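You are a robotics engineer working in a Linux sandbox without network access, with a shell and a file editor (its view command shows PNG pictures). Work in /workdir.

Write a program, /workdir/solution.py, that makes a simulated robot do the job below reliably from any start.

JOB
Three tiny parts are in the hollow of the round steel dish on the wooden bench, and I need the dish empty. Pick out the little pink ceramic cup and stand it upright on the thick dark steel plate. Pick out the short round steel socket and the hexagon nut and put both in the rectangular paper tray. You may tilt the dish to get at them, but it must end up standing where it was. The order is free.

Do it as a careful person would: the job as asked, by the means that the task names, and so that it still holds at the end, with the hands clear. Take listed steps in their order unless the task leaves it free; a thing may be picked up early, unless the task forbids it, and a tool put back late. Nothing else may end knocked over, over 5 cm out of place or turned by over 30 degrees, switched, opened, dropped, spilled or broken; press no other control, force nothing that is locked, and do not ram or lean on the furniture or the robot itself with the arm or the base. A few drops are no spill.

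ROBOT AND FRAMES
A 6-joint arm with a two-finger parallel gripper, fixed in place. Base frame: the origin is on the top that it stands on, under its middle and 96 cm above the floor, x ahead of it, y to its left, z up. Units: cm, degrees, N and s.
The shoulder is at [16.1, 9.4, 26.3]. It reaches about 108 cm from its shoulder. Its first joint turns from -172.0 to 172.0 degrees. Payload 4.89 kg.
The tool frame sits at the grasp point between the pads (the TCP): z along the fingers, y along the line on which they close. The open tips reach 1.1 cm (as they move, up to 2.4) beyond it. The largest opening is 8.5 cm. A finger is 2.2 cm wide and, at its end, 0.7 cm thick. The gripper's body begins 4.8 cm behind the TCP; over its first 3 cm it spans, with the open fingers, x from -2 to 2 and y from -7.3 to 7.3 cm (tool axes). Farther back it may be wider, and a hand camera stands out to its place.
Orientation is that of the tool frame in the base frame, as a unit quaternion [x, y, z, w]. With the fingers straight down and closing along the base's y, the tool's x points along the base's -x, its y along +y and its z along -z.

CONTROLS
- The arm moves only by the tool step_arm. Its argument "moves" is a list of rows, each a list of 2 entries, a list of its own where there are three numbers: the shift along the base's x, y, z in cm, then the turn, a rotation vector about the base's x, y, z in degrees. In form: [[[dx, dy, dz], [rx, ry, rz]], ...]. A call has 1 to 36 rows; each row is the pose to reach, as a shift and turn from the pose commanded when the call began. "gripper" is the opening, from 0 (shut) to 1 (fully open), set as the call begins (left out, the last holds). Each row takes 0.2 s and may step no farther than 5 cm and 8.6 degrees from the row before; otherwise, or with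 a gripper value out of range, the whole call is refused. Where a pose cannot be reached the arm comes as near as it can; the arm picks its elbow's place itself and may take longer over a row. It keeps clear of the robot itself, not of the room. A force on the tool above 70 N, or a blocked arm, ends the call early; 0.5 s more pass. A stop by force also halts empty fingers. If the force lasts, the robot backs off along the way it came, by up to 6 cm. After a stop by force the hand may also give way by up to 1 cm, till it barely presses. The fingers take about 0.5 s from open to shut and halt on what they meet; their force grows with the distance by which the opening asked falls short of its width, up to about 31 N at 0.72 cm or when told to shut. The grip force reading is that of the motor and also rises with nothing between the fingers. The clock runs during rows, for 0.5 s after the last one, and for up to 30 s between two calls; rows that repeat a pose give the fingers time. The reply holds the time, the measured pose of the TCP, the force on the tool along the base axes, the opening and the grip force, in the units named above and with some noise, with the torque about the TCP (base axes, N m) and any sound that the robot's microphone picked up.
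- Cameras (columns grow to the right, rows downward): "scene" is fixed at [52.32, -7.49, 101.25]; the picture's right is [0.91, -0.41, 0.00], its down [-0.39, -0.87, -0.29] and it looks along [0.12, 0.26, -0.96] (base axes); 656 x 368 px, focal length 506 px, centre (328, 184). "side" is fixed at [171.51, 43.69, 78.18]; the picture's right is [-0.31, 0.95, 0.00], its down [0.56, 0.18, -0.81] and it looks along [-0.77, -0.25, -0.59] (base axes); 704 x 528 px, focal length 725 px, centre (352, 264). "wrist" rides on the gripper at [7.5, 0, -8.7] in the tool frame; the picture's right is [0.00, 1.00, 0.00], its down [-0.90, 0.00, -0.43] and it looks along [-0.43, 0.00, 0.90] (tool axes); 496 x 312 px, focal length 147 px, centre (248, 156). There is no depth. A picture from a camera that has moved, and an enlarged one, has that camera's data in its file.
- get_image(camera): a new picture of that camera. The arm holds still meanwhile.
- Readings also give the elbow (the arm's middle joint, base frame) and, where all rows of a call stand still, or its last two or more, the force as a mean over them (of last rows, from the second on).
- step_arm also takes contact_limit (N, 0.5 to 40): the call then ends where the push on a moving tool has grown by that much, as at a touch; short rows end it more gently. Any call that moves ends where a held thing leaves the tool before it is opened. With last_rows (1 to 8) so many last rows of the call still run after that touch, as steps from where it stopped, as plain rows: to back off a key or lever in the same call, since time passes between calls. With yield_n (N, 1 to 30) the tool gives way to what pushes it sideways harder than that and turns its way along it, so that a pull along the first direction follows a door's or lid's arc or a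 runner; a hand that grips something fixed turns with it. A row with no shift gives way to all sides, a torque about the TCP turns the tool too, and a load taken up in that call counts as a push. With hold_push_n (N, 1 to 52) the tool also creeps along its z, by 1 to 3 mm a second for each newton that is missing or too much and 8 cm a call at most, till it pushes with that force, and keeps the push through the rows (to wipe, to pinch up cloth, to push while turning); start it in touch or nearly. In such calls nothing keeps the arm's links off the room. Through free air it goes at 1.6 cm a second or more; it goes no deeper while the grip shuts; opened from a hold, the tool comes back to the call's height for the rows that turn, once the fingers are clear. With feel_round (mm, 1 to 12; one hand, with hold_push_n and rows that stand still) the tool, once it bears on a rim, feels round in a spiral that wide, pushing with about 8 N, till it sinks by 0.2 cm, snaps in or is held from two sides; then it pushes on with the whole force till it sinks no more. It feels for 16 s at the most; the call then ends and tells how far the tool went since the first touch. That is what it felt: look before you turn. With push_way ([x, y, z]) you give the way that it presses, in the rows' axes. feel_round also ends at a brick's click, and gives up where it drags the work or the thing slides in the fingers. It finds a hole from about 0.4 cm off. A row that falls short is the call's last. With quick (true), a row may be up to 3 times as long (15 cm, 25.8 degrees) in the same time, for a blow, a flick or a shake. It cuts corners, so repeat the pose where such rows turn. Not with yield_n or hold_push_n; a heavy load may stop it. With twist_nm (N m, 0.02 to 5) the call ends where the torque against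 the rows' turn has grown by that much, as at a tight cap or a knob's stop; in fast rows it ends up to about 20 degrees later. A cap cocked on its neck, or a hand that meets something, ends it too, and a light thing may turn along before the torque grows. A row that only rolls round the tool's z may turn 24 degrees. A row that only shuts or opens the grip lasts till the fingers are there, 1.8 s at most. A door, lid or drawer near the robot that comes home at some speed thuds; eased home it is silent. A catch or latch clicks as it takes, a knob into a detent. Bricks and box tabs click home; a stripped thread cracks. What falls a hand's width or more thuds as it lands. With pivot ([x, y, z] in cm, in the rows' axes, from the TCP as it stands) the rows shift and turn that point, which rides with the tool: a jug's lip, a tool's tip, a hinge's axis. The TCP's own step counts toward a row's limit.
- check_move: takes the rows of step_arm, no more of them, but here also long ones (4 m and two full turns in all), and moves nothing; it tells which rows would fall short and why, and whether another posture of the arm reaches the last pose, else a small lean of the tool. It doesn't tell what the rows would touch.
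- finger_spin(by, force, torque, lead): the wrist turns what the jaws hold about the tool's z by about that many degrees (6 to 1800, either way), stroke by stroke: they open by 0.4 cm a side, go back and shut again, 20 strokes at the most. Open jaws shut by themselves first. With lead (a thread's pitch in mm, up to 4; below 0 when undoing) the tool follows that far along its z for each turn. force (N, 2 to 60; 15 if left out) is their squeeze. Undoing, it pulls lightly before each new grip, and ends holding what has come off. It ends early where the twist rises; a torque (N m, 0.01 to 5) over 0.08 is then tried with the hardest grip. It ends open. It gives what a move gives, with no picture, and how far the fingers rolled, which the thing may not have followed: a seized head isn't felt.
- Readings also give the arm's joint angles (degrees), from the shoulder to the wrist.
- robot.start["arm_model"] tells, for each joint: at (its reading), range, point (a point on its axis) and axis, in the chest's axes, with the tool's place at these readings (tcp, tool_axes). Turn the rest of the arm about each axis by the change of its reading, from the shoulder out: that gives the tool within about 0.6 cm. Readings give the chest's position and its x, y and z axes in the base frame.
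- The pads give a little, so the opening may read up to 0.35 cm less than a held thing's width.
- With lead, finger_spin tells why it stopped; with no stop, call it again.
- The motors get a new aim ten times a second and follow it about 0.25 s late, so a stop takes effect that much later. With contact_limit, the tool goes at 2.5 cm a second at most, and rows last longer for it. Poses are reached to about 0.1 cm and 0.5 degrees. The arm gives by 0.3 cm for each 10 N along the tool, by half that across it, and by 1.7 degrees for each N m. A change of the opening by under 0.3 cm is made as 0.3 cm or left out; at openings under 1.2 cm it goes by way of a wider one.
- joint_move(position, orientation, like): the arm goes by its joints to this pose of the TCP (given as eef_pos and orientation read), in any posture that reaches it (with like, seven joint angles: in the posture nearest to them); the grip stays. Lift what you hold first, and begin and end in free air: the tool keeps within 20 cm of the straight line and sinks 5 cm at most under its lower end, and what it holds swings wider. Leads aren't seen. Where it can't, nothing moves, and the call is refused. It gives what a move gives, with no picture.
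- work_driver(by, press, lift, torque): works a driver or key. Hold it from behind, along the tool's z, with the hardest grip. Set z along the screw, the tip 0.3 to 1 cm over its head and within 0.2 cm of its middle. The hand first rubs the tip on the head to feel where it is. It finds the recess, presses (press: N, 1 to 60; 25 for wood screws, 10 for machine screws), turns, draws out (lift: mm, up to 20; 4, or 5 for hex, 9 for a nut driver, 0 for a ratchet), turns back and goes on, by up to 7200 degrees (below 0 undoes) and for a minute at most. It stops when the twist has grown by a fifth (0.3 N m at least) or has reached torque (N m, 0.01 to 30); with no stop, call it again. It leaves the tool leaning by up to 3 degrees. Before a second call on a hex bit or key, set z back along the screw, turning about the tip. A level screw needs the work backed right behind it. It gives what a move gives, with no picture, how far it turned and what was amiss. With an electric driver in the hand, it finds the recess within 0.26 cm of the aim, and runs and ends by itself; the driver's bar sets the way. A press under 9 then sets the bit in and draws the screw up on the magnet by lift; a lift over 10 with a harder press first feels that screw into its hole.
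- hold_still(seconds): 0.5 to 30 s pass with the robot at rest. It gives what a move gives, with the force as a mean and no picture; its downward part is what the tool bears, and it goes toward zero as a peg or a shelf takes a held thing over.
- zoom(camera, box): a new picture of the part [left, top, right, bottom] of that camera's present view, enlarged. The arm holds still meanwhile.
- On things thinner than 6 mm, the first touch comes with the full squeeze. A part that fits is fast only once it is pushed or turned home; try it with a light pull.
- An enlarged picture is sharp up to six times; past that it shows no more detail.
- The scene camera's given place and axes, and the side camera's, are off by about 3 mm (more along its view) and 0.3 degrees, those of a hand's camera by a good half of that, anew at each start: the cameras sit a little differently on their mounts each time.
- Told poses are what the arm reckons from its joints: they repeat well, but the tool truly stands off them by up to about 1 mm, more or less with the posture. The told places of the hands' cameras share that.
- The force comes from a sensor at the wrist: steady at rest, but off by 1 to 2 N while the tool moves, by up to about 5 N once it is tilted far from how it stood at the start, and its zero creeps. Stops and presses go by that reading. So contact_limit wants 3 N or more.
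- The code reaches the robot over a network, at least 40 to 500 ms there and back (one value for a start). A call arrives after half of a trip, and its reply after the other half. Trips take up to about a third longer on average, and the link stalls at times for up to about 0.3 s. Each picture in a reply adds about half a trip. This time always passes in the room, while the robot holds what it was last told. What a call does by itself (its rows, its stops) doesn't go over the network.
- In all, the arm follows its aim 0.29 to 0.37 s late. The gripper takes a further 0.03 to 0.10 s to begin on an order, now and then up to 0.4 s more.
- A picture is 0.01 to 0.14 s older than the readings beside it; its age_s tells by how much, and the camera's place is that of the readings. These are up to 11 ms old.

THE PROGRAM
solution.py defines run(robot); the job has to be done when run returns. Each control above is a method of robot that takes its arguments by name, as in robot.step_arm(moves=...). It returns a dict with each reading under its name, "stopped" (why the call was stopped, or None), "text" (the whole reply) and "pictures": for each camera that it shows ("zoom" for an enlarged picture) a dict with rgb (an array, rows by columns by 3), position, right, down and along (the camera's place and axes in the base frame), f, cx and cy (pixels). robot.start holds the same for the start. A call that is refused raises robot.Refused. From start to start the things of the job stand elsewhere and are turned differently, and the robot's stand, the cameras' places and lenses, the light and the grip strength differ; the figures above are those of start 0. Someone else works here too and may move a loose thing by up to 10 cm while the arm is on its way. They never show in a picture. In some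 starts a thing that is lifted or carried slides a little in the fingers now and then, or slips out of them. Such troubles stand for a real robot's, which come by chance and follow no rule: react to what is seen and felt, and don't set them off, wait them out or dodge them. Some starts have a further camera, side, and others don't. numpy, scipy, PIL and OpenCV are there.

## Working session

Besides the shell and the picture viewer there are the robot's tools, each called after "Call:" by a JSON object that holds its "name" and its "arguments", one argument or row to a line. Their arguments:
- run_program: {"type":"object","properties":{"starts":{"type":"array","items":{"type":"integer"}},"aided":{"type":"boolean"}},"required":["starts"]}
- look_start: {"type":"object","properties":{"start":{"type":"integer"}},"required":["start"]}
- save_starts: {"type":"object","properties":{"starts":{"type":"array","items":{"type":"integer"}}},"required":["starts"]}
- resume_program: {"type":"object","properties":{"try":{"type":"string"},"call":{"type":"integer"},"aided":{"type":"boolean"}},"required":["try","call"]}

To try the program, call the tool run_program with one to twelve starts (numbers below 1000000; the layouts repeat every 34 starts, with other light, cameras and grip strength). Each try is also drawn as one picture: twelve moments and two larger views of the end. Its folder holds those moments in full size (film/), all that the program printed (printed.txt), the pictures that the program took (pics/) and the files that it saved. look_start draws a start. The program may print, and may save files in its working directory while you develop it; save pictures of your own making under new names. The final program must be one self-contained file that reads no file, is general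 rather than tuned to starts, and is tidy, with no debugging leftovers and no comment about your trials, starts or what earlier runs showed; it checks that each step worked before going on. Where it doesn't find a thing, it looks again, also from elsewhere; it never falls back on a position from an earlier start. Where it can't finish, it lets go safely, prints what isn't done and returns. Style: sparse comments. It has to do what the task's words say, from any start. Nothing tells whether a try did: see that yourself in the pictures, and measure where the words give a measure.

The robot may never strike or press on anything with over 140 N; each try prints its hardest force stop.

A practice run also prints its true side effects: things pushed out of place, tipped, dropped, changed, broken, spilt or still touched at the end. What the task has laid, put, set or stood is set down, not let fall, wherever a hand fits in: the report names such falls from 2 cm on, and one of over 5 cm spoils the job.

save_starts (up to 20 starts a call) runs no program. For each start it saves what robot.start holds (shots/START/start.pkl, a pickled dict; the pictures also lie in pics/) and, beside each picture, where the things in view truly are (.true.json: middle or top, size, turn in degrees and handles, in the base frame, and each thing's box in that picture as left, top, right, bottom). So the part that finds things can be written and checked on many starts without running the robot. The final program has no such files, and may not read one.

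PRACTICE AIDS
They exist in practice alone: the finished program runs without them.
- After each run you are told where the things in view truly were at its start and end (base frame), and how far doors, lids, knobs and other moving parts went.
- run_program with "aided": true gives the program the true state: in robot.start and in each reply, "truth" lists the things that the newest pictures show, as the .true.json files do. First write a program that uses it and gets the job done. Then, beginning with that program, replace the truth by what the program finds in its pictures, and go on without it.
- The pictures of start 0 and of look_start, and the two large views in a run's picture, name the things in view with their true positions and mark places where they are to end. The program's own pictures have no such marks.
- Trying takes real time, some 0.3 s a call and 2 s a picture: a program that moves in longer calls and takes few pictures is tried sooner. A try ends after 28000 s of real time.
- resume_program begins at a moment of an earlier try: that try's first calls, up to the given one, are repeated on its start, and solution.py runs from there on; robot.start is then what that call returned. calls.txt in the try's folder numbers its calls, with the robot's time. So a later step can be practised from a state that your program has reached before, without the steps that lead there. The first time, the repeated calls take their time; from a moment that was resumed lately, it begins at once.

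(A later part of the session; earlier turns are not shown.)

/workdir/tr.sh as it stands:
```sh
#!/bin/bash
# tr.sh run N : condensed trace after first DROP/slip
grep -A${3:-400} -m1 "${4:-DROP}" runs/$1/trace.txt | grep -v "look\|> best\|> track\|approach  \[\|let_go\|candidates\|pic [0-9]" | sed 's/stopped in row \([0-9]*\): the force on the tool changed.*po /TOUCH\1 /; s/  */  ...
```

Call:
{"name": "run_program", "arguments": {
  "starts": [115,132,300,301,302,303,304,306,307,308,309,310],
  "aided": true
}}

```text
start 115: the program ran to its end; ended at 618 s after 344 calls; force stops 0; side effects: spare nut was dropped, not set down; nut was let fall 8 cm into its place; picture: runs/019_start115/film.png
truly, at the start (base frame, cm): ceramic nozzle middle [78.6, 22.0, -4.2], turned 0.0 degrees; thick steel plate middle [96.0, 27.6, -7.4], turned 99.0 degrees; socket middle [84.6, 20.0, -5.2], turned 0.0 degrees; paper tray middle [55.2, 12.1, -5.5], turned 121.0 degrees; nut middle [79.6, 17.0, -6.2], turned 0.0 degrees
truly, at the end (base frame, cm): ceramic nozzle middle [93.5, 27.1, -4.4], turned 48.0 degrees; thick steel plate middle [96.0, 27.6, -7.4], turned 99.0 degrees; socket middle [56.5, 13.4, -6.8], turned 123.0 degrees; paper tray middle [55.2, 12.1, -5.5], turned 121.0 degrees; nut middle [77.1, 15.3, -7.6], turned -77.0 degrees; steel parts dish middle [82.4, 20.0, -5.9], turned 3.0 degrees; measuring jug middle [116.6, 15.6, -0.7], turned 180.0 degrees
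DROP socket 6 16
SLIDE socket put/approach [-0.14  0.04  1.36] [-7.12 -1.17  9.75] at [74.1, 17.4, -7.2] tilt 90 w 0.0
The socket: it slipped from the fingers.
MOVED nut [79.6, 17.0, -6.2] -> [80.6, 17.0, -6.2] tilt 0 in pick/rise tcp [72.74, 17.16, 2.52]
MOVED steel parts dish [81.6, 20.0, -5.9] -> [82.4, 20.0, -5.9] tilt 0 in pick/rise tcp [72.74, 17.16, 2.52]
DROP nut 3 15
SLIDE nut put/approach [ 0.01 -0.06  2.19] [-5.61 -5.26 10.13] at [77.1, 15.3, -7.6] tilt 0 w 0.0
The nut: it slipped from the fingers.
The nut: a move was cut short.
The nut: a move was cut short.
The nut: a move was cut short.
The nut: a move was cut short.
The nut: a move was cut short.
The nut: a move was cut short.
The nut: a move was cut short.
Not in place: nut.

start 132: the program ran to its end; ended at 373 s after 223 calls; force stops 0; side effects: none; picture: runs/019_start132/film.png
truly, at the start (base frame, cm): ceramic nozzle middle [21.9, -35.5, 3.8], turned -90.0 degrees; thick steel plate middle [30.2, -62.8, 0.6], turned -115.0 degrees; socket middle [19.9, -41.5, 2.8], turned -90.0 degrees; paper tray middle [23.7, -19.1, 2.5], turned 165.0 degrees; nut middle [16.9, -36.5, 1.8], turned -90.0 degrees; steel parts dish middle [19.9, -38.5, 2.1], turned -90.0 degrees; measuring jug middle [15.5, -73.5, 7.3], turned 90.0 degrees
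truly, at the end (base frame, cm): ceramic nozzle middle [32.4, -63.7, 3.6], turned -37.0 degrees; thick steel plate middle [30.2, -62.8, 0.6], turned -115.0 degrees; socket middle [24.1, -15.8, 1.2], turned 20.0 degrees; paper tray middle [24.1, -17.8, 2.5], turned 170.0 degrees; nut middle [23.8, -19.2, 0.8], turned 19.0 degrees; steel parts dish middle [19.9, -38.5, 2.1], turned -90.0 degrees; right fitting bench drawer middle [14.5, -32.7, -13.9], slid to 0.0 (shut 0.0, open 38.5)
truly, parts that move: right fitting bench drawer slides from 0 (shut) to 385 (open) mm: 0 at the start, 0 to 0 on the way, 0 at the end; left fitting bench drawer slides from 0 (shut) to 385 (open) mm: 0 at the start, 0 to 0 on the way, 0 at the end
DROP socket 8 13
MOVED paper tray [23.7, -19.1, 2.5] -> [23.9, -18.2, 2.5] tilt 0 in put/approach tcp [23.27, -22.02, 10.51]
SLIDE socket put/approach [-0.11  0.05  1.31] [-3.55  1.47  9.26] at [24.0, -24.4, 0.8] tilt 90 w 0.0
The socket: it slipped from the fingers.
The socket: it is not seen where it was.
MOVED socket [24.0, -24.4, 0.8] -> [23.6, -24.4, 0.9] tilt 86 in pick/grip tcp [23.64, -25.98, 2.87]
MOVED paper tray [23.9, -18.2, 2.5] -> [24.1, -17.8, 2.5] tilt 0 in pick/rise tcp [23.63, -25.92, 10.57]
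DROP nut 6 13
SLIDE nut put/approach [0.06 0.04 2.26] [-6.67 -5.05  8.79] at [18.0, -34.8, 1.8] tilt 0 w 0.0
The nut: it slipped from the fingers.
Done.

start 300: the program ran to its end; ended at 383 s after 190 calls; force stops 0; side effects: socket was dropped, not set down; socket was let fall 7 cm into its place; picture: runs/019_start300/film.png
truly, at the start (base frame, cm): ceramic nozzle middle [72.0, 12.5, -4.2], turned 0.0 degrees; thick steel plate middle [103.0, 24.3, -7.4], turned 26.0 degrees; socket middle [78.0, 10.5, -5.2], turned 0.0 degrees; paper tray middle [51.3, -13.0, -5.5], turned 176.0 degrees; nut middle [73.0, 7.5, -6.2], turned 0.0 degrees; steel parts dish middle [75.0, 10.5, -5.9], turned 0.0 degrees
truly, at the end (base frame, cm): ceramic nozzle middle [101.4, 20.6, -4.4], turned 32.0 degrees; thick steel plate middle [103.0, 24.3, -7.4], turned 26.0 degrees; socket middle [51.4, -10.9, -6.2], turned -54.0 degrees; paper tray middle [51.3, -12.9, -5.5], turned 176.0 degrees; nut middle [51.1, -14.8, -7.2], turned 27.0 degrees; steel parts dish middle [75.0, 10.5, -5.9], turned 0.0 degrees
DROP socket 17 21
SLIDE socket put/approach [-0.15  0.05  1.44] [2.12 3.73 8.47] at [54.6, -10.7, -6.2] tilt 0 w 0.0
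The socket: it slipped from the fingers.
DROP nut 1 19
SLIDE nut put/approach [-0.11 -0.04  2.27] [-5.1  -0.69  8.56] at [72.2, 6.2, -6.2] tilt 0 w 0.0
The nut: it slipped from the fingers.
The nut: it is not seen where it was.
Done.

start 301: the program ran to its end; ended at 381 s after 200 calls; force stops 0; side effects: none; picture: runs/019_start301/film.png
truly, at the start (base frame, cm): ceramic nozzle middle [41.6, -10.4, 3.8], turned -45.0 degrees; thick steel plate middle [52.8, -27.1, 0.6], turned 61.0 degrees; socket middle [44.4, -16.1, 2.8], turned -45.0 degrees; paper tray middle [28.9, 10.3, 2.5], turned 73.0 degrees; nut middle [38.8, -14.7, 1.8], turned -45.0 degrees; steel parts dish middle [42.3, -14.0, 2.1], turned -45.0 degrees
truly, at the end (base frame, cm): ceramic nozzle middle [55.0, -28.3, 3.6], turned 5.0 degrees; thick steel plate middle [52.8, -27.1, 0.6], turned 61.0 degrees; socket middle [30.2, 9.5, 1.8], turned -76.0 degrees; paper tray middle [28.9, 10.3, 2.5], turned 73.0 degrees; nut middle [26.3, 8.4, 0.8], turned 74.0 degrees; steel parts dish middle [42.3, -14.0, 2.1], turned -45.0 degrees
DROP socket 3 19
SLIDE socket put/approach [-0.11 -0.01  1.41] [-3.68 -4.3   7.84] at [43.9, -11.6, 2.8] tilt 0 w 0.0
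The socket: it slipped from the fingers.
The nut: it slipped from the fingers.
DROP nut 4 19
SLIDE nut put/approach [ 0.53 -0.    2.32] [ 3.97 -5.02  8.7 ] at [38.5, -11.5, 1.8] tilt 180 w 0.0
The nut: it slipped from the fingers.
Done.

start 302: the program ran to its end; ended at 301 s after 194 calls; force stops 0; side effects: spare nut was dropped, not set down; nut was let fall 7 cm into its place; picture: runs/019_start302/film.png
truly, at the start (base frame, cm): ceramic nozzle middle [22.0, -35.5, 3.8], turned -90.0 degrees; thick steel plate middle [30.3, -62.8, 0.6], turned -115.0 degrees; socket middle [20.0, -41.5, 2.8], turned -90.0 degrees; paper tray middle [23.8, -19.1, 2.5], turned 165.0 degrees; nut middle [17.0, -36.5, 1.8], turned -90.0 degrees; steel parts dish middle [20.0, -38.5, 2.1], turned -90.0 degrees; measuring jug middle [15.6, -73.5, 7.3], turned 90.0 degrees
truly, at the end (base frame, cm): ceramic nozzle middle [32.6, -63.8, 3.6], turned -37.0 degrees; thick steel plate middle [30.3, -62.8, 0.6], turned -115.0 degrees; socket middle [23.8, -20.8, 1.2], turned 162.0 degrees; paper tray middle [23.8, -19.1, 2.5], turned 165.0 degrees; nut middle [21.8, -20.4, 0.8], turned -147.0 degrees; steel parts dish middle [20.0, -38.5, 2.1], turned -90.0 degrees; right fitting bench drawer middle [14.6, -32.8, -13.9], slid to 0.0 (shut 0.0, open 38.5)
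truly, parts that move: right fitting bench drawer slides from 0 (shut) to 385 (open) mm: 0 at the start, 0 to 0 on the way, 0 at the end; left fitting bench drawer slides from 0 (shut) to 385 (open) mm: 0 at the start, 0 to 0 on the way, 0 at the end
MOVED socket [20.0, -41.5, 2.8] -> [22.1, -36.3, 2.8] tilt 0 in pick/approach tcp [20.02, -41.34, 10.55]
The socket: it is not seen where it was.
DROP socket 3 10
SLIDE socket put/approach [-0.07  0.01  1.39] [-5.36  6.43  8.94] at [28.0, -31.3, 0.9] tilt 90 w 0.0
The socket: it slipped from the fingers.
DROP nut 10 14
SLIDE nut put/approach [-0.09 -0.    2.22] [-4.85  2.53  8.73] at [21.8, -20.4, 0.8] tilt 0 w 0.0
The nut: it slipped from the fingers.
The nut: there is no room for the fingers.
The nut: there is no room for the fingers.
The nut: there is no room for the fingers.
Done.

start 303: the program ran to its end; ended at 308 s after 203 calls; force stops 0; side effects: none; picture: runs/019_start303/film.png
truly, at the start (base frame, cm): ceramic nozzle middle [77.0, 22.0, -4.2], turned 0.0 degrees; thick steel plate middle [96.6, 22.8, -7.4], turned -73.0 degrees; socket middle [83.0, 20.0, -5.2], turned 0.0 degrees; paper tray middle [58.2, -3.4, -5.5], turned 24.0 degrees; nut middle [78.0, 17.0, -6.2], turned 0.0 degrees
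truly, at the end (base frame, cm): ceramic nozzle middle [94.1, 22.1, -4.4], turned 45.0 degrees; thick steel plate middle [96.6, 22.8, -7.4], turned -73.0 degrees; socket middle [58.8, -5.3, -6.2], turned -143.0 degrees; paper tray middle [58.2, -3.4, -5.5], turned 24.0 degrees; nut middle [57.4, -1.6, -7.2], turned 55.0 degrees; steel parts dish middle [80.0, 20.0, -5.9], turned 0.0 degrees
DROP socket 7 20
SLIDE socket put/approach [-0.16 -0.05  1.36] [-2.24  6.22  9.23] at [75.1, 10.8, -6.6] tilt 0 w 0.0
The socket: it slipped from the fingers.
DROP nut 5 24
SLIDE nut put/approach [-0.08  0.02  2.23] [-3.62  1.98 10.14] at [74.8, 12.9, -7.6] tilt 0 w 0.0
The nut: it slipped from the fingers.
Done.

start 304: the program ran to its end; ended at 384 s after 257 calls; force stops 0; side effects: parts tray was pushed out of place; picture: runs/019_start304/film.png
truly, at the start (base frame, cm): ceramic nozzle middle [72.0, 6.7, -4.2], turned 0.0 degrees; thick steel plate middle [95.1, 15.2, -7.4], turned 14.0 degrees; socket middle [78.0, 4.7, -5.2], turned 0.0 degrees; paper tray middle [66.0, -11.9, -5.5], turned -108.0 degrees; nut middle [73.0, 1.7, -6.2], turned 0.0 degrees; steel parts dish middle [75.0, 4.7, -5.9], turned 0.0 degrees
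truly, at the end (base frame, cm): ceramic nozzle middle [95.6, 12.9, -4.4], turned 38.0 degrees; thick steel plate middle [95.1, 15.2, -7.4], turned 14.0 degrees; socket middle [61.3, -14.7, -6.8], turned -19.0 degrees; paper tray middle [60.1, -16.3, -5.5], turned -110.0 degrees; nut middle [57.2, -18.1, -7.2], turned -57.0 degrees; steel parts dish middle [75.0, 4.7, -5.9], turned 0.0 degrees
DROP socket 6 13
MOVED paper tray [66.0, -11.9, -5.5] -> [60.1, -16.5, -5.5] tilt 0 in put/approach tcp [67.28, -8.38, 2.55]
SLIDE socket put/approach [-0.09 -0.01  1.34] [-3.22  4.05  9.25] at [71.2, -6.4, -7.1] tilt 90 w 0.0
The socket: it slipped from the fingers.
The socket: it could not be set down.
DROP nut 1 16
SLIDE nut put/approach [0.07 0.05 2.3 ] [-4.05  2.31  8.62] at [72.2, 0.5, -6.2] tilt 0 w 0.0
The nut: it slipped from the fingers.
Done.

start 306: the program ran to its end; ended at 537 s after 406 calls; force stops 0; side effects: socket was dropped, not set down; socket was let fall 7 cm into its place; nut was let fall 2 cm into its place; picture: runs/019_start306/film.png
truly, at the start (base frame, cm): ceramic nozzle middle [80.0, 22.0, -4.2], turned 0.0 degrees; thick steel plate middle [99.6, 21.0, -7.4], turned -114.0 degrees; socket middle [86.0, 20.0, -5.2], turned 0.0 degrees; paper tray middle [54.4, 13.0, -5.5], turned -35.0 degrees; nut middle [81.0, 17.0, -6.2], turned 0.0 degrees
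truly, at the end (base frame, cm): ceramic nozzle middle [97.4, 22.1, -4.4], turned 44.0 degrees; thick steel plate middle [99.6, 21.0, -7.4], turned -114.0 degrees; socket middle [55.5, 14.5, -6.2], turned 97.0 degrees; paper tray middle [54.4, 13.0, -5.5], turned -35.0 degrees; nut middle [61.6, 13.4, -2.6], turned -2.0 degrees; steel parts dish middle [83.0, 20.0, -5.9], turned 0.0 degrees; measuring jug middle [118.0, 15.6, -0.7], turned 180.0 degrees
DROP socket 15 18
SLIDE socket put/approach [-0.11 -0.04  1.43] [-2.35 -1.83  8.87] at [56.2, 12.1, -6.2] tilt 0 w 0.0
The socket: it slipped from the fingers.
DROP nut 10 16
SLIDE nut put/approach [-0.08  0.02  2.38] [-4.17 -3.78  5.23] at [61.6, 13.4, -2.6] tilt 0 w 0.0
The nut: it slipped from the fingers.
The nut: it was not found.
The nut: it was not found.
Not in place: nut.

start 307: the program ran to its end; ended at 304 s after 209 calls; force stops 0; side effects: none; picture: runs/019_start307/film.png
truly, at the start (base frame, cm): ceramic nozzle middle [72.0, 25.7, -4.2], turned 0.0 degrees; thick steel plate middle [94.1, 5.3, -7.4], turned -163.0 degrees; socket middle [78.0, 23.7, -5.2], turned 0.0 degrees; paper tray middle [65.6, -2.4, -5.5], turned -128.0 degrees; nut middle [73.0, 20.7, -6.2], turned 0.0 degrees
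truly, at the end (base frame, cm): ceramic nozzle middle [94.7, 2.9, -4.4], turned 33.0 degrees; thick steel plate middle [94.1, 5.3, -7.4], turned -163.0 degrees; socket middle [64.2, -1.2, -6.8], turned -128.0 degrees; paper tray middle [65.6, -2.4, -5.5], turned -128.0 degrees; nut middle [67.0, -3.5, -7.2], turned -144.0 degrees; steel parts dish middle [75.0, 23.7, -5.9], turned 0.0 degrees
DROP socket 11 17
SLIDE socket put/approach [-0.17  0.01  1.31] [4.41 6.63 9.76] at [65.5, 8.7, -7.2] tilt 90 w 0.0
The socket: it slipped from the fingers.
DROP nut 4 19
SLIDE nut put/approach [-0.02 -0.02  2.26] [-1.59  2.04 10.1 ] at [72.4, 13.8, -7.6] tilt 0 w 0.0
The nut: it slipped from the fingers.
Done.

start 308: the program ran to its end; ended at 387 s after 227 calls; force stops 0; side effects: none; picture: runs/019_start308/film.png
truly, at the start (base frame, cm): ceramic nozzle middle [85.1, 17.0, -4.2], turned 0.0 degrees; thick steel plate middle [105.4, 12.6, -7.4], turned -93.0 degrees; socket middle [91.1, 15.0, -5.2], turned 0.0 degrees; paper tray middle [54.6, 18.4, -5.5], turned -139.0 degrees; nut middle [86.1, 12.0, -6.2], turned 0.0 degrees
truly, at the end (base frame, cm): ceramic nozzle middle [103.0, 12.6, -4.4], turned 26.0 degrees; thick steel plate middle [105.4, 12.6, -7.4], turned -93.0 degrees; socket middle [53.5, 19.6, -6.2], turned -108.0 degrees; paper tray middle [54.6, 18.4, -5.5], turned -139.0 degrees; nut middle [55.9, 16.9, -7.2], turned -109.0 degrees; steel parts dish middle [88.1, 15.0, -5.9], turned 0.0 degrees; right fitting bench drawer middle [82.8, 9.6, -21.9], slid to 0.0 (shut 0.0, open 38.5)
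truly, parts that move: right fitting bench drawer slides from 0 (shut) to 385 (open) mm: 0 at the start, 0 to 0 on the way, 0 at the end
DROP socket 9 21
SLIDE socket put/approach [-0.13 -0.09  1.25] [-6.57  2.52  9.04] at [74.5, 18.7, -6.6] tilt 0 w 0.0
The socket: it slipped from the fingers.
DROP nut 11 21
SLIDE nut put/approach [-0.03 -0.06  2.13] [-5.22  1.26 10.08] at [69.1, 16.0, -7.6] tilt 0 w 0.0
The nut: it slipped from the fingers.
Done.

start 309: the program ran to its end; ended at 1677 s after 1098 calls; force stops 0; side effects: socket was dropped, not set down; spare nut was dropped, not set down; socket was let fall 6 cm into its place; nut was let fall 6 cm into its place; picture: runs/019_start309/film.png
truly, at the start (base frame, cm): ceramic nozzle middle [72.0, 3.8, -4.2], turned 0.0 degrees; thick steel plate middle [102.5, 11.9, -7.4], turned 18.0 degrees; socket middle [78.0, 1.8, -5.2], turned 0.0 degrees; paper tray middle [55.5, -11.4, -5.5], turned -17.0 degrees; nut middle [73.0, -1.2, -6.2], turned 0.0 degrees; steel parts dish middle [75.0, 1.8, -5.9], turned 0.0 degrees
truly, at the end (base frame, cm): 
 tcp [75.3, 5.82, 12.3]
MOVED paper tray [71.6, 0.9, 12.6] -> [69.8, -3.2, 2.8] tilt 24 in put/approach tcp [73.23, 1.87, 2.61]
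MOVED nut [74.9, -1.6, 8.9] -> [73.2, -5.6, -0.9] tilt 24 in put/approach tcp [73.23, 1.87, 2.61]
MOVED paper tray [69.8, -3.2, 2.8] -> [71.5, 1.0, 12.5] tilt 24 in put/look/approach tcp [75.22, 5.92, 12.33]
MOVED nut [73.2, -5.6, -0.9] -> [74.8, -1.6, 8.8] tilt 24 in put/look/approach tcp [75.22, 5.92, 12.33]
MOVED paper tray [71.5, 1.0, 12.5] -> [70.5, 15.5, 2.6] tilt 24 in put/approach tcp [75.42, 11.65, 2.52]
MOVED nut [74.8, -1.6, 8.8] -> [67.9, 12.2, -1.1] tilt 24 in put/approach tcp [75.42, 11.65, 2.52]
MOVED paper tray [70.5, 15.5, 2.6] -> [75.1, 8.7, 12.4] tilt 24 in put/look/approach tcp [78.26, 14.07, 12.37]
MOVED nut [67.9, 12.2, -1.1] -> [78.6, 6.6, 8.8] tilt 24 in put/look/approach tcp [78.26, 14.07, 12.37]
MOVED paper tray [75.1, 8.7, 12.4] -> [70.4, 15.5, 2.5] tilt 23 in put/approach tcp [75.36, 11.74, 2.5]
MOVED nut [78.6, 6.6, 8.8] -> [67.9, 12.2, -1.1] tilt 23 in put/approach tcp [75.36, 11.74, 2.5]
MOVED paper tray [70.4, 15.5, 2.5] -> [75.1, 8.6, 12.3] tilt 23 in put/look/approach tcp [78.3, 13.98, 12.41]
MOVED nut [67.9, 12.2, -1.1] -> [78.7, 6.5, 8.7] tilt 23 in put/look/approach tcp [78.3, 13.98, 12.41]
The socket: it could not be set down.
MOVED paper tray [75.1, 8.6, 12.3] -> [55.8, -10.9, 0.9] tilt 11 in let_go/approach tcp [60.69, -7.45, 2.55]
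MOVED nut [78.7, 6.5, 8.7] -> [59.2, -14.8, -1.1] tilt 11 in let_go/approach tcp [60.69, -7.45, 2.55]
MOVED paper tray [55.8, -10.9, 0.9] -> [55.7, -10.8, -4.6] tilt 10 in let_go/lower_and_open tcp [60.71, -7.43, -3.06]
MOVED nut [59.2, -14.8, -1.1] -> [59.1, -14.8, -6.4] tilt 10 in let_go/lower_and_open tcp [60.71, -7.43, -3.06]
MOVED paper tray [55.7, -10.8, -4.6] -> [55.7, -10.6, -5.3] tilt 3 in let_go/lower_and_open tcp [60.72, -7.45, -4.49]
MOVED nut [59.1, -14.8, -6.4] -> [58.8, -14.9, -7.1] tilt 3 in let_go/lower_and_open tcp [60.72, -7.45, -4.49]
The nut: there is no room for the fingers.
The cup: there is no room for the fingers.
The cup: there is no room for the fingers.
The cup: there is no room for the fingers.
The cup: there is no room for the fingers.
The cup: there is no room for the fingers.
The nut: there is no room for the fingers.
The nut: there is no room for the fingers.
The cup: there is no room for the fingers.
The cup: there is no room for the fingers.
The socket: it was not found.
The nut: it was not found.
Not in place: cup, socket, nut.

start 310: the program ran to its end; ended at 460 s after 261 calls; force stops 0; side effects: none; picture: runs/019_start310/film.png
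truly, at the start (base frame, cm): ceramic nozzle middle [72.0, 0.3, -4.2], turned 0.0 degrees; thick steel plate middle [109.6, 11.5, -7.4], turned 40.0 degrees; socket middle [78.0, -1.7, -5.2], turned 0.0 degrees; paper tray middle [49.0, -14.0, -5.5], turned 157.0 degrees; nut middle [73.0, -4.7, -6.2], turned 0.0 degrees
truly, at the end (base frame, cm): ceramic nozzle middle [105.4, 11.4, -4.4], turned 37.0 degrees; thick steel plate middle [109.6, 11.5, -7.4], turned 40.0 degrees; socket middle [49.9, -12.4, -6.8], turned 157.0 degrees; paper tray middle [49.0, -14.0, -5.5], turned 157.0 degrees; nut middle [48.2, -15.8, -7.2], turned -53.0 degrees; steel parts dish middle [75.0, -1.7, -5.9], turned 0.0 degrees
DROP socket 4 20
MOVED nut [73.0, -4.7, -6.2] -> [73.2, -4.1, -6.2] tilt 0 in put/approach tcp [68.12, -8.62, 2.55]
SLIDE socket put/approach [-0.24 -0.03  1.26] [-4.91  0.77  7.78] at [72.4, -6.0, -5.2] tilt 48 w 0.0
The socket: it slipped from the fingers.
The socket: it is not seen where it was.
MOVED nut [73.2, -4.1, -6.2] -> [72.9, -3.7, -6.2] tilt 0 in pick/grip tcp [72.64, -4.9, -3.78]
MOVED nut [72.9, -3.7, -6.2] -> [72.9, -3.7, 0.0] tilt 0 in pick/rise tcp [72.65, -4.89, 2.43]
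The socket: it slid in the fingers.
MOVED nut [72.9, -3.7, 0.2] -> [73.0, -3.7, -5.4] tilt 0 in let_go/lower_and_open tcp [72.66, -4.89, -3.05]
MOVED nut [73.0, -3.7, -5.4] -> [73.0, -3.7, -6.2] tilt 0 in let_go/lower_and_open tcp [72.66, -4.89, -3.81]
MOVED nut [73.0, -3.7, -6.1] -> [73.1, -3.3, -6.2] tilt 0 in let_go/lower_and_open/grip tcp [72.66, -4.9, -3.7]
DROP nut 10 15
SLIDE nut put/approach [-0.03 -0.04  2.14] [-3.98 -3.97 10.15] at [55.8, -10.0, -7.6] tilt 180 w 0.0
The nut: it slipped from the fingers.
The nut: it is not seen where it was.
Done.
```

```bash
cd /workdir && ./tr.sh 019_start300 14; echo ------; ./tr.sh 019_start306 12; echo -----; ./tr.sh 019_start309 60 | cut -c1-170; echo ----; grep -B6 -A3 "MOVED paper" runs/019_start304/trace.txt | cut -c1-200 | head -30; grep -h "MOVED paper" runs/0*/printed.txt | grep -v "tilt [1-9]" | head -20
```

```text
DROP socket 17 21
SLIDE socket put/approach [-0.15 0.05 1.44] [2.12 3.73 8.47] at [54.6, -10.7, -6.2] tilt 0 w 0.0
68 141.7 put/approach [51.12, -11.24, 2.62] [-94. 9. -2.] [0.5, 0.2, -0.1] 0.0 dropped [2.12 3.73 8.47] 0
 > inspect ['tray'] {'socket': 'socket(0.52 [ 54.48 -10.62 -7.49] y3 U)'} 4.5s
77 159.8 pick/grip [53.57, -4.19, 7.84] [-16. 10. 0.] [0.5, -0.8, 0.2] 3.32 
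 > approach ['socket'] None 0.3s
78 161.8 pick/grip [53.57, -4.19, 7.84] [-16. 10. 0.] [0.2, -0.6, 0.3] 2.65 
80 166.6 pick/approach [54.24, -10.95, 2.62] [53. -8. 0.] [0.3, 0.0, -0.5] 2.65 
 > approach ['socket'] [54.23, -10.94, -4.65, 52.66, -8.0, 0.0] 0.3s
81 169.2 pick/close_in [54.23, -10.96, -0.41] [53. -8. -0.] [0.2, -0.7, 0.3] 2.65 
 > fit_part socket(0.50 [ 54.4 -10.79 -7.49] y2 U) 0.1s
83 173.0 pick/close_in [54.28, -10.97, -4.59] [53. -8. 0.] [-0.4, -1.6, 2.3] 2.65 
 > fit_part socket(0.47 [ 54.38 -10.71 -7.49] y3 U) 0.1s
85 175.4 pick/grip [54.28, -10.95, -4.62] [53. -8. 0.] [-0.5, -0.4, 2.3] 1.89 
------
DROP socket 15 18
SLIDE socket put/approach [-0.11 -0.04 1.43] [-2.35 -1.83 8.87] at [56.2, 12.1, -6.2] tilt 0 w 0.0
68 109.6 put/approach [53.32, 11.26, 2.66] [54. 0. -0.] [-0.3, 0.1, 0.6] 0.0 dropped [-2.35 -1.83 8.87] 0
 > inspect ['tray'] {'socket': 'socket(0.43 [56.14 12.12 -7.48] y24 U)'} 3.3s
77 121.8 pick/grip [56.63, 17.74, 6.48] [15. 0. 0.] [-0.9, -0.9, -0.5] 3.32 
79 123.8 pick/approach [55.66, 12.05, 2.57] [14. 8. -0.] [-1.0, 0.0, 0.1] 3.32 
 > approach ['socket'] [55.67, 12.01, -4.64, 373.53, 8.0, 0.0] 0.3s
80 126.0 pick/close_in [55.71, 11.96, -0.44] [14. 8. -0.] [-1.7, 0.2, 0.8] 3.32 
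 > fit_part socket(0.44 [56.05 12.08 -7.48] y23 U) 0.1s
82 128.8 pick/close_in [55.69, 12.0, -4.63] [13. 8. -0.] [-0.9, 0.4, 0.7] 3.32 
 > fit_part socket(0.41 [56.03 12.06 -7.48] y22 U) 0.1s
84 130.4 pick/grip [55.69, 12.0, -4.63] [13. 8. -0.] [-1.2, 0.4, 0.5] 1.88 
-----
DROP socket 9 19
SLIDE socket put/approach [-0.03 -0.02 1.39] [-0.63 -1.52 9.17] at [61.9, -7.8, -6.6] tilt 180 w 0.0
83 139.0 put/approach [61.07, -6.39, 2.57] [43. -6. -0.] [-0.2, 0.5, 0.4] 0.0 dropped [-0.63 -1.52 9.17] 180
 > inspect ['tray'] {} 4.6s
 > new_spots [[47.12, -4.89, -7.95], [46.52, -18.09, -7.95], [81.6, 9.74, -7.95]] 0.2s
 > scan ['socket'] {} 13.7s
 > inspect ['dish'] {'nut': 'nut(0.44 [73.03 -1.2 -6.55] y28 U)'} 5.2s
 > new_spots [[57.02, -17.94, -7.95], [63.27, -7.76, -7.95], [46.88, -5.01, -7.95], [45.98, -0.06, -7.95]] 0.1s
 > scan ['socket'] {'socket': 'socket(0.36 [61.89 -7.79 -7.95] y35 U)'} 9.8s
161 244.2 pick/grip [71.91, 0.11, 4.98] [ -8. -12. 0.] [0.4, 0.8, -0.1] 3.27 
 > approach ['socket'] None 0.4s
162 246.2 pick/grip [71.9, 0.11, 4.98] [ -8. -12. 0.] [0.2, 0.6, 0.0] 2.55 
 > approach ['socket'] None 0.4s
 > inspect ['dish'] {'nut': 'nut(0.46 [73.02 -1.23 -6.55] y28 U)'} 2.9s
171 258.6 pick/grip [78.35, 5.75, 6.35] [ 2. 0. -0.] [0.4, 1.0, 0.8] 3.34 
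173 262.4 pick/approach [73.1, -1.25, 2.58] [58. 0. 0.] [-0.1, 1.8, 0.4] 3.34 
 > approach ['nut'] [73.02, -1.23, -3.96, 58.24, 0.0, 0.0] 0.4s
174 265.2 pick/close_in [73.03, -1.21, -1.87] [58. -0. 0.] [0.4, 1.5, 0.4] 3.34 
 > fit_part nut(0.36 [72.97 -1.3 -6.55] y28 U) 0.1s
176 267.5 pick/close_in [72.99, -1.24, -3.97] [58. 0. 0.] [0.4, 1.4, 1.3] 3.34 
 > fit_part nut(0.34 [72.95 -1.33 -6.55] y31 U) 0.1s
178 269.3 pick/grip [72.98, -1.23, -3.96] [58. 0. -0.] [0.6, 1.3, 1.1] 1.63 
179 271.0 pick/rise [72.99, -1.19, 1.63] [58. 0. -0.] [0.4, 2.0, 1.1] 0.0 stopped in row 6: the held thing left the tool; the commanded pose is now the measured one [0.09
 > inspect ['dish'] {'nut': 'nut(0.48 [72.73 -1.12 -6.55] y28 U)'} 3.0s
189 285.9 pick/grip [78.41, 5.81, 6.34] [ 1. -0. 0.] [0.6, 1.3, 0.5] 3.31 
191 289.6 pick/approach [72.7, -1.14, 2.57] [57. 0. 0.] [0.1, 1.9, 0.2] 3.34 
 > approach ['nut'] [72.73, -1.12, -3.96, 57.53, 0.0, 0.0] 0.3s
192 292.5 pick/close_in [72.7, -1.11, -1.81] [58. -0. 0.] [0.4, 1.2, 1.4] 3.31 
 > fit_part nut(0.37 [72.7 -1.17 -6.55] y28 U) 0.1s
194 294.8 pick/close_in [72.8, -1.17, -3.99] [58. -0. 0.] [0.5, 1.5, 0.5] 3.31 
 > fit_part nut(0.36 [72.66 -1.22 -6.55] y31 U) 0.1s
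196 296.6 pick/grip [72.79, -1.17, -3.98] [58. -0. -0.] [1.2, 1.4, 1.4] 1.63 
197 298.9 pick/rise [72.74, -1.15, 2.54] [58. -0. -0.] [0.5, 1.0, 0.5] 1.63 [-0.08 -0.01 2.24] 1
 > measure_hold . 0.0s
DROP nut 11 13
SLIDE nut put/approach [-0.08 -0.01 2.24] [-0.9 -0.5 9.79] at [55.4, -13.5, -7.2] tilt 0 w 0.0
199 306.4 put/approach [55.02, -12.74, 2.61] [72. -9. -1.] [0.4, 1.5, 1.5] 0.0 dropped [-0.9 -0.5 9.79] 0
 > inspect ['tray'] {'nut': 'nut(0.52 [ 55.39 -13.44 -7.55] y-7 U)'} 3.7s
208 321.9 pick/grip [57.3, -2.71, 7.87] [-13. 10. -0.] [0.4, 1.6, 0.9] 3.31 
210 326.8 pick/approach [55.51, -12.55, 2.53] [-97. 8. 0.] [1.2, 1.3, 1.5] 3.31 
 > approach ['nut'] [55.5, -12.59, -4.83, 262.63, 8.0, 0.0] 0.5s
211 329.9 pick/close_in [55.57, -12.61, -2.68] [-97. 8. -0.] [0.6, 1.4, 0.8] 3.31 
 > fit_part nut(0.41 [ 55.42 -13.36 -7.55] y-5 U) 0.1s
213 332.2 pick/close_in [55.48, -12.57, -4.82] [-97. 8. 0.] [0.9, 1.0, 1.4] 3.31 
 > fit_part nut(0.42 [ 55.42 -13.36 -7.55] y-3 U) 0.0s
215 334.1 pick/grip [55.47, -12.57, -4.82] [-97. 8. 0.] [0.7, 1.1, 1.4] 1.63 
216 336.6 pick/rise [55.47, -12.57, 2.54] [-97. 8. 0.] [1.5, 1.9, 1.4] 1.6 [-0.6 0.04 2.54] 2
 > measure_hold . 0.0s
218 339.0 put/approach [55.14, -12.31, 2.5] [-109. 8. -0.] [0.7, 0.6, 0.8] 1.6 [-0.6 -0.03 2.61] 2
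 > measure_hold . 0.0s
220 342.9 put/set_down [55.12, -12.29, -2.67] [-109. 8. -0.] [0.3, 1.2, 1.6] 1.6 [-0.6 -0.01 2.64] 2
221 346.2 put/set_down/lower_and_open [55.09, -12.3, -4.7] [-109. 8. 0.] [1.1, 0.8, 1.2] 1.6 TOUCH13 [-0.59 0.01 2.61] 0
222 347.5 put/set_down/lower_and_open [55.09, -12.29, -4.64] [-109. 8. -0.] [0.8, 1.1, 1.0] 1.6 [-0.6 0.02 2.57] 0
223 349.0 put/set_down/lower_and_open/grip [55.08, -12.31, -4.64] [-109. 8. 0.] [0.6, 1.2, 0.7] 2.74 [-0.58 0.02 2.66] 0
224 351.3 put/set_down/withdraw/rise [55.11, -12.31, 2.58] [-109. 8. 0.] [0.2, 0.9, 0.8] 2.74 
225 352.9 put/set_down/withdraw/grip [55.11, -12.31, 2.57] [-109. 8. 0.] [0.1, 1.2, 0.8] 8.51 
 > inspect ['tray'] {'nut': 'nut(0.60 [ 54.8 -13.15 -7.55] y41 U)'} 3.2s
 > new_spots [[46.59, -0.14, -7.95], [77.01, -15.93, -7.95], [80.68, -21.41, -7.95]] 0.1s
 > scan ['socket'] {} 11.8s
 > inspect ['tray'] {'nut': 'nut(0.51 [ 54.8 -13.13 -7.55] y36 U)'} 4.4s
----
64 96.5 pick/grip [77.93, 4.73, -3.84] [ 1.  0. -0.] [-0.4, 0.0, 1.1] 1.82    
65 98.7 pick/rise [77.91, 4.71, 2.64] [ 1.  0. -0.] [-0.1, -0.6, -0.2] 1.82   [-0.09 -0.01  1.34] 0
66 pic 20 pick/measure_hold
   > best  [0.41, [0.28, -0.07, 0.02]] 0.1s
   > measure_hold  0.0 0.2s
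DROP socket 6 13
MOVED paper tray [66.0, -11.9, -5.5] -> [60.1, -16.5, -5.5] tilt 0 in put/approach tcp [67.28, -8.38, 2.55]
SLIDE socket put/approach [-0.09 -0.01  1.34] [-3.22  4.05  9.25] at [71.2, -6.4, -7.1] tilt 90 w 0.0
68 104.9 put/approach [67.28, -8.38, 2.55] [-14.   1.  -7.] [0.1, -0.6, 0.4] 0.0 dropped  [-3.22  4.05  9.25] 90
69 106.2 let_go/grip [67.28, -8.37, 2.55] [-14.   1.  -7.] [0.2, -0.8, 0.6] 2.88    
   !!MOVED paper tray [54.6, 18.4, -5.5] -139.0 -> [55.4, 19.0, -5.5] -139.0 0 t 81.1
   !!MOVED paper tray [55.0, 0.9, -5.5] -97.0 -> [55.2, 1.9, -5.5] -97.0 0 t 66.0
   !!MOVED paper tray [47.9, -5.2, -5.5] 126.0 -> [47.2, -4.3, -5.5] 126.0 0 t 99.3
MOVED paper tray [28.9, 10.3, 2.5] -> [29.1, 10.8, 2.5] tilt 0 during open tcp [27.69, 10.21, 3.26]
MOVED paper tray [30.6, 10.6, 2.5] -> [27.4, 3.8, 2.5] tilt 0 in put/approach tcp [39.17, 4.63, 10.6]
MOVED paper tray [23.7, -19.1, 2.5] -> [23.9, -18.4, 2.5] tilt 0 in put/approach tcp [23.12, -22.1, 10.54]
MOVED paper tray [23.7, -19.1, 2.5] -> [23.9, -18.2, 2.5] tilt 0 in put/approach tcp [23.27, -22.02, 10.51]
MOVED paper tray [23.9, -18.2, 2.5] -> [24.1, -17.8, 2.5] tilt 0 in pick/rise tcp [23.63, -25.92, 10.57]
MOVED paper tray [66.0, -11.9, -5.5] -> [60.1, -16.5, -5.5] tilt 0 in put/approach tcp [67.28, -8.38, 2.55]
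```

```bash
cd /workdir && ls runs/019_start300; for r in 017_start125 017_start199 018_start120 018_start184 017_start44 017_start52 017_start146 017_start214 017_start184 018_start182; do echo $r; grep -h "SLIDE" runs/$r/printed.txt | cut -c1-140; grep -h "inspect \['tray'\]" runs/$r/trace.txt | cut -c1-150; done; ./tr.sh 019_start300 40 | tail -26 | cut -c1-150
```

```text
calls.txt
film
film.png
log.pkl
pics
printed.txt
solution.py
trace.txt
017_start125
SLIDE socket put/approach [-0.2   0.    1.41] [-0.06 -1.7   9.44] at [32.2, 8.6, 1.2] tilt 90 w 0.0
   > inspect ['tray'] {'socket': 'socket(0.34 [32.03  8.56  0.48] y-8 L)'} 3.8s
   > inspect ['tray'] {'socket': 'socket(0.37 [28.42  9.01  0.48] y26 L)'} 3.5s
   > inspect ['tray'] {'nut': 'nut(0.54 [31.98 11.29  0.48] y30 U)', 'socket': 'socket(0.39 [28.39  9.04  0.48] y27 L)'} 3.6s
017_start199
SLIDE socket put/approach [-0.03 -0.05  1.3 ] [-0.05 -3.57  9.81] at [28.2, 5.7, 1.2] tilt 90 w 0.0
   > inspect ['tray'] {'socket': 'socket(0.35 [28.09  5.63  0.48] y160 L)'} 2.6s
   > inspect ['tray'] {'socket': 'socket(0.34 [28.1   5.63  0.48] y160 L)'} 2.6s
   > inspect ['tray'] {'socket': 'socket(0.43 [30.65  9.74  0.48] y73 L)'} 5.0s
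   > inspect ['tray'] {'nut': 'nut(0.52 [26.86 11.01  0.48] y16 U)', 'socket': 'socket(0.27 [30.72  9.7   0.48] y72 L)'} 4.9s
018_start120
SLIDE socket put/approach [-0.16 -0.    1.41] [ 4.04 -0.01  7.77] at [56.5, -15.0, 2.8] tilt 0 w 0.0
   > inspect ['tray'] {'socket': 'socket(0.39 [ 77.51 -16.68   0.5 ] y33 U)'} 3.2s
   > inspect ['tray'] {'nut': 'nut(0.60 [ 79.2  -13.27   0.5 ] y33 U)', 'socket': 'socket(0.38 [ 77.49 -16.67   0.5 ] y37 U)'} 4.6s
018_start184
SLIDE socket put/approach [-0.12  0.02  1.3 ] [-0.48 -6.73  9.97] at [27.3, -21.2, 0.8] tilt 90 w 0.0
   > inspect ['tray'] {'socket': 'socket(0.32 [29.01  1.27  0.4 ] y124 L)'} 2.6s
   > inspect ['tray'] {'nut': 'nut(0.58 [34.34  1.39  0.4 ] y-29 U)', 'socket': 'socket(0.34 [28.99  1.27  0.4 ] y124 L)'} 4.9s
017_start44
SLIDE socket put/approach [-0.19 -0.09  1.36] [-2.02 -4.64  7.71] at [44.4, -14.5, 2.8] tilt 0 w 0.0
   > inspect ['tray'] {'socket': 'socket(0.44 [38.81  7.35  0.48] y10 U)'} 3.2s
   > inspect ['tray'] {'nut': 'nut(0.49 [35.28  8.08  0.48] y-6 U)', 'socket': 'socket(0.46 [38.82  7.38  0.48] y11 U)'} 3.3s
017_start52
SLIDE socket put/approach [-0.05 -0.06  1.41] [ 3.78 -0.15  7.69] at [56.8, -15.0, 2.8] tilt 0 w 0.0
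   > inspect ['tray'] {'socket': 'socket(0.48 [ 79.16 -13.09   0.44] y24 U)'} 2.6s
   > inspect ['tray'] {'nut': 'nut(0.54 [ 77.55 -16.43   0.44] y32 U)', 'socket': 'socket(0.48 [ 79.17 -13.1    0.44] y21 U)'} 3.6s
017_start146
SLIDE socket put/approach [ 0.01 -0.03  1.37] [-5.74 -3.69  8.42] at [42.7, -9.2, 2.2] tilt 90 w 0.0
SLIDE nut put/set_down [-0.08 -0.01  2.39] [-0.12 -0.11  3.2 ] at [39.0, 7.2, 0.8] tilt 0 w 0.0
   > inspect ['tray'] {} 3.4s
   > inspect ['tray'] {'socket': 'socket(0.41 [35.35  8.17  0.47] y170 L)'} 3.1s
   > inspect ['tray'] {'nut': 'nut(0.51 [38.96  7.21  0.47] y45 U)', 'socket': 'socket(0.42 [35.38  8.18  0.47] y170 L)'} 4.7s
   > inspect ['tray'] {'nut': 'nut(0.51 [38.93  7.38  0.47] y-3 U)', 'socket': 'socket(0.43 [35.36  8.16  0.47] y170 L)'} 3.2s
017_start214
SLIDE socket put/approach [0.08 0.04 1.41] [-2.49 -5.39  7.79] at [44.4, -11.5, 2.8] tilt 0 w 0.0
   > inspect ['tray'] {'nut': 'nut(0.52 [39.    7.31  0.5 ] y49 U)'} 4.2s
   > inspect ['tray'] {'nut': 'nut(0.52 [38.99  7.32  0.5 ] y-8 U)', 'socket': 'socket(0.51 [35.54  8.    0.5 ] y21 U)'} 4.6s
017_start184
SLIDE socket put/approach [-0.15  0.01  1.26] [ 2.08 -6.8   9.92] at [26.6, -20.9, 0.8] tilt 90 w 0.0
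   > inspect ['tray'] {} 3.4s
   > inspect ['tray'] {'nut': 'nut(0.53 [31.63  2.78  0.41] y4 U)'} 3.6s
   > inspect ['tray'] {'nut': 'nut(0.48 [31.63  2.77  0.41] y38 U)', 'socket': 'socket(0.33 [34.01  0.87  0.41] y2 L)'} 4.0s
018_start182
SLIDE socket put/approach [-0.04 -0.06  1.41] [1.83 5.11 9.23] at [36.3, -21.6, 1.4] tilt 0 w 0.0
   > inspect ['tray'] {} 2.4s
   > inspect ['tray'] {'nut': 'nut(0.53 [ 28.69 -23.14   0.49] y22 U)'} 4.0s
   > inspect ['tray'] {'nut': 'nut(0.54 [ 28.73 -23.21   0.49] y22 U)', 'socket': 'socket(0.46 [ 29.87 -26.52   0.49] y17 U)'} 4.0s
86 178.1 pick/rise [54.26, -10.93, 2.56] [53. -8. 0.] [0.5, -0.4, -0.7] 1.89 [-0.77 -0.02 1.47] 0
 > measure_hold 0.0 0.3s
89 182.7 put/approach [51.39, -11.45, 2.6] [86. -8. -0.] [0.5, 0.0, -0.4] 1.89 [-0.67 -0.08 1.42] 0
 > measure_hold 0.0 0.3s
92 188.3 put/set_down [51.33, -11.44, -2.54] [86. -8. -0.] [0.5, 0.4, -0.2] 1.89 [-0.76 -0.03 1.47] 0
93 191.9 put/set_down/lower_and_open [51.35, -11.41, -4.62] [86. -8. -0.] [0.7, -0.2, 1.4] 1.89 TOUCH13 [-0.73 -0.02 1.49] 0
94 193.4 put/set_down/lower_and_open [51.31, -11.42, -4.53] [86. -8. -0.] [0.4, -0.6, -0.4] 1.89 [-0.74 -0.06 1.48] 0
95 195.1 put/set_down/lower_and_open/grip [51.31, -11.42, -4.53] [86. -8. -0.] [0.1, -0.3, 0.2] 2.97 [-0.76 -0.06 1.58] 0
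96 197.7 put/set_down/withdraw/rise [51.3, -11.4, 2.59] [86. -8. -0.] [0.4, 0.0, -0.9] 2.97 
97 199.6 put/set_down/withdraw/grip [51.3, -11.4, 2.58] [86. -8. -0.] [0.4, 0.2, -0.5] 8.53 
 > inspect ['tray'] {'socket': 'socket(0.32 [ 51.32 -10.91 -7.49] y36 U)'} 5.2s
 > inspect ['dish'] {'nut': 'nut(0.43 [72.94 7.44 -6.49] y29 U)'} 3.9s
110 227.4 pick/grip [77.81, 14.81, 6.42] [8. 0. 0.] [0.5, -0.6, -0.1] 3.32 
112 231.4 pick/approach [72.96, 7.44, 2.63] [59. 0. -0.] [0.1, 0.1, -0.1] 3.32 
 > approach ['nut'] [72.94, 7.44, -3.9, 58.6, 0.0, 0.0] 0.4s
113 234.5 pick/close_in [72.91, 7.43, -1.77] [59. 0. -0.] [-0.1, -0.4, 0.4] 3.32 
 > fit_part nut(0.35 [72.88 7.36 -6.49] y30 U) 0.1s
115 237.3 pick/close_in [72.88, 7.42, -3.9] [59. 0. -0.] [0.0, -0.7, 0.4] 3.32 
 > fit_part nut(0.34 [72.84 7.33 -6.49] y34 U) 0.1s
117 240.0 pick/grip [72.88, 7.42, -3.88] [59. 0. -0.] [-0.1, 0.1, 0.4] 1.59 
118 242.5 pick/rise [72.92, 7.43, 2.57] [59. -0. 0.] [0.0, 0.3, -0.6] 1.59 [-0.11 -0.04 2.27] 1
 > measure_hold . 0.0s
DROP nut 1 19
SLIDE nut put/approach [-0.11 -0.04 2.27] [-5.1 -0.69 8.56] at [72.2, 6.2, -6.2] tilt 0 w 0.0
120 249.1 put/approach [69.61, 2.3, 2.62] [64. -3. 1.] [0.2, 0.2, -0.4] 0.0 dropped [-5.1 -0.69 8.56] 0
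 > inspect ['dish'] {'nut': 'nut(0.43 [72.12 6.16 -6.49] y30 U)'} 3.3s
```

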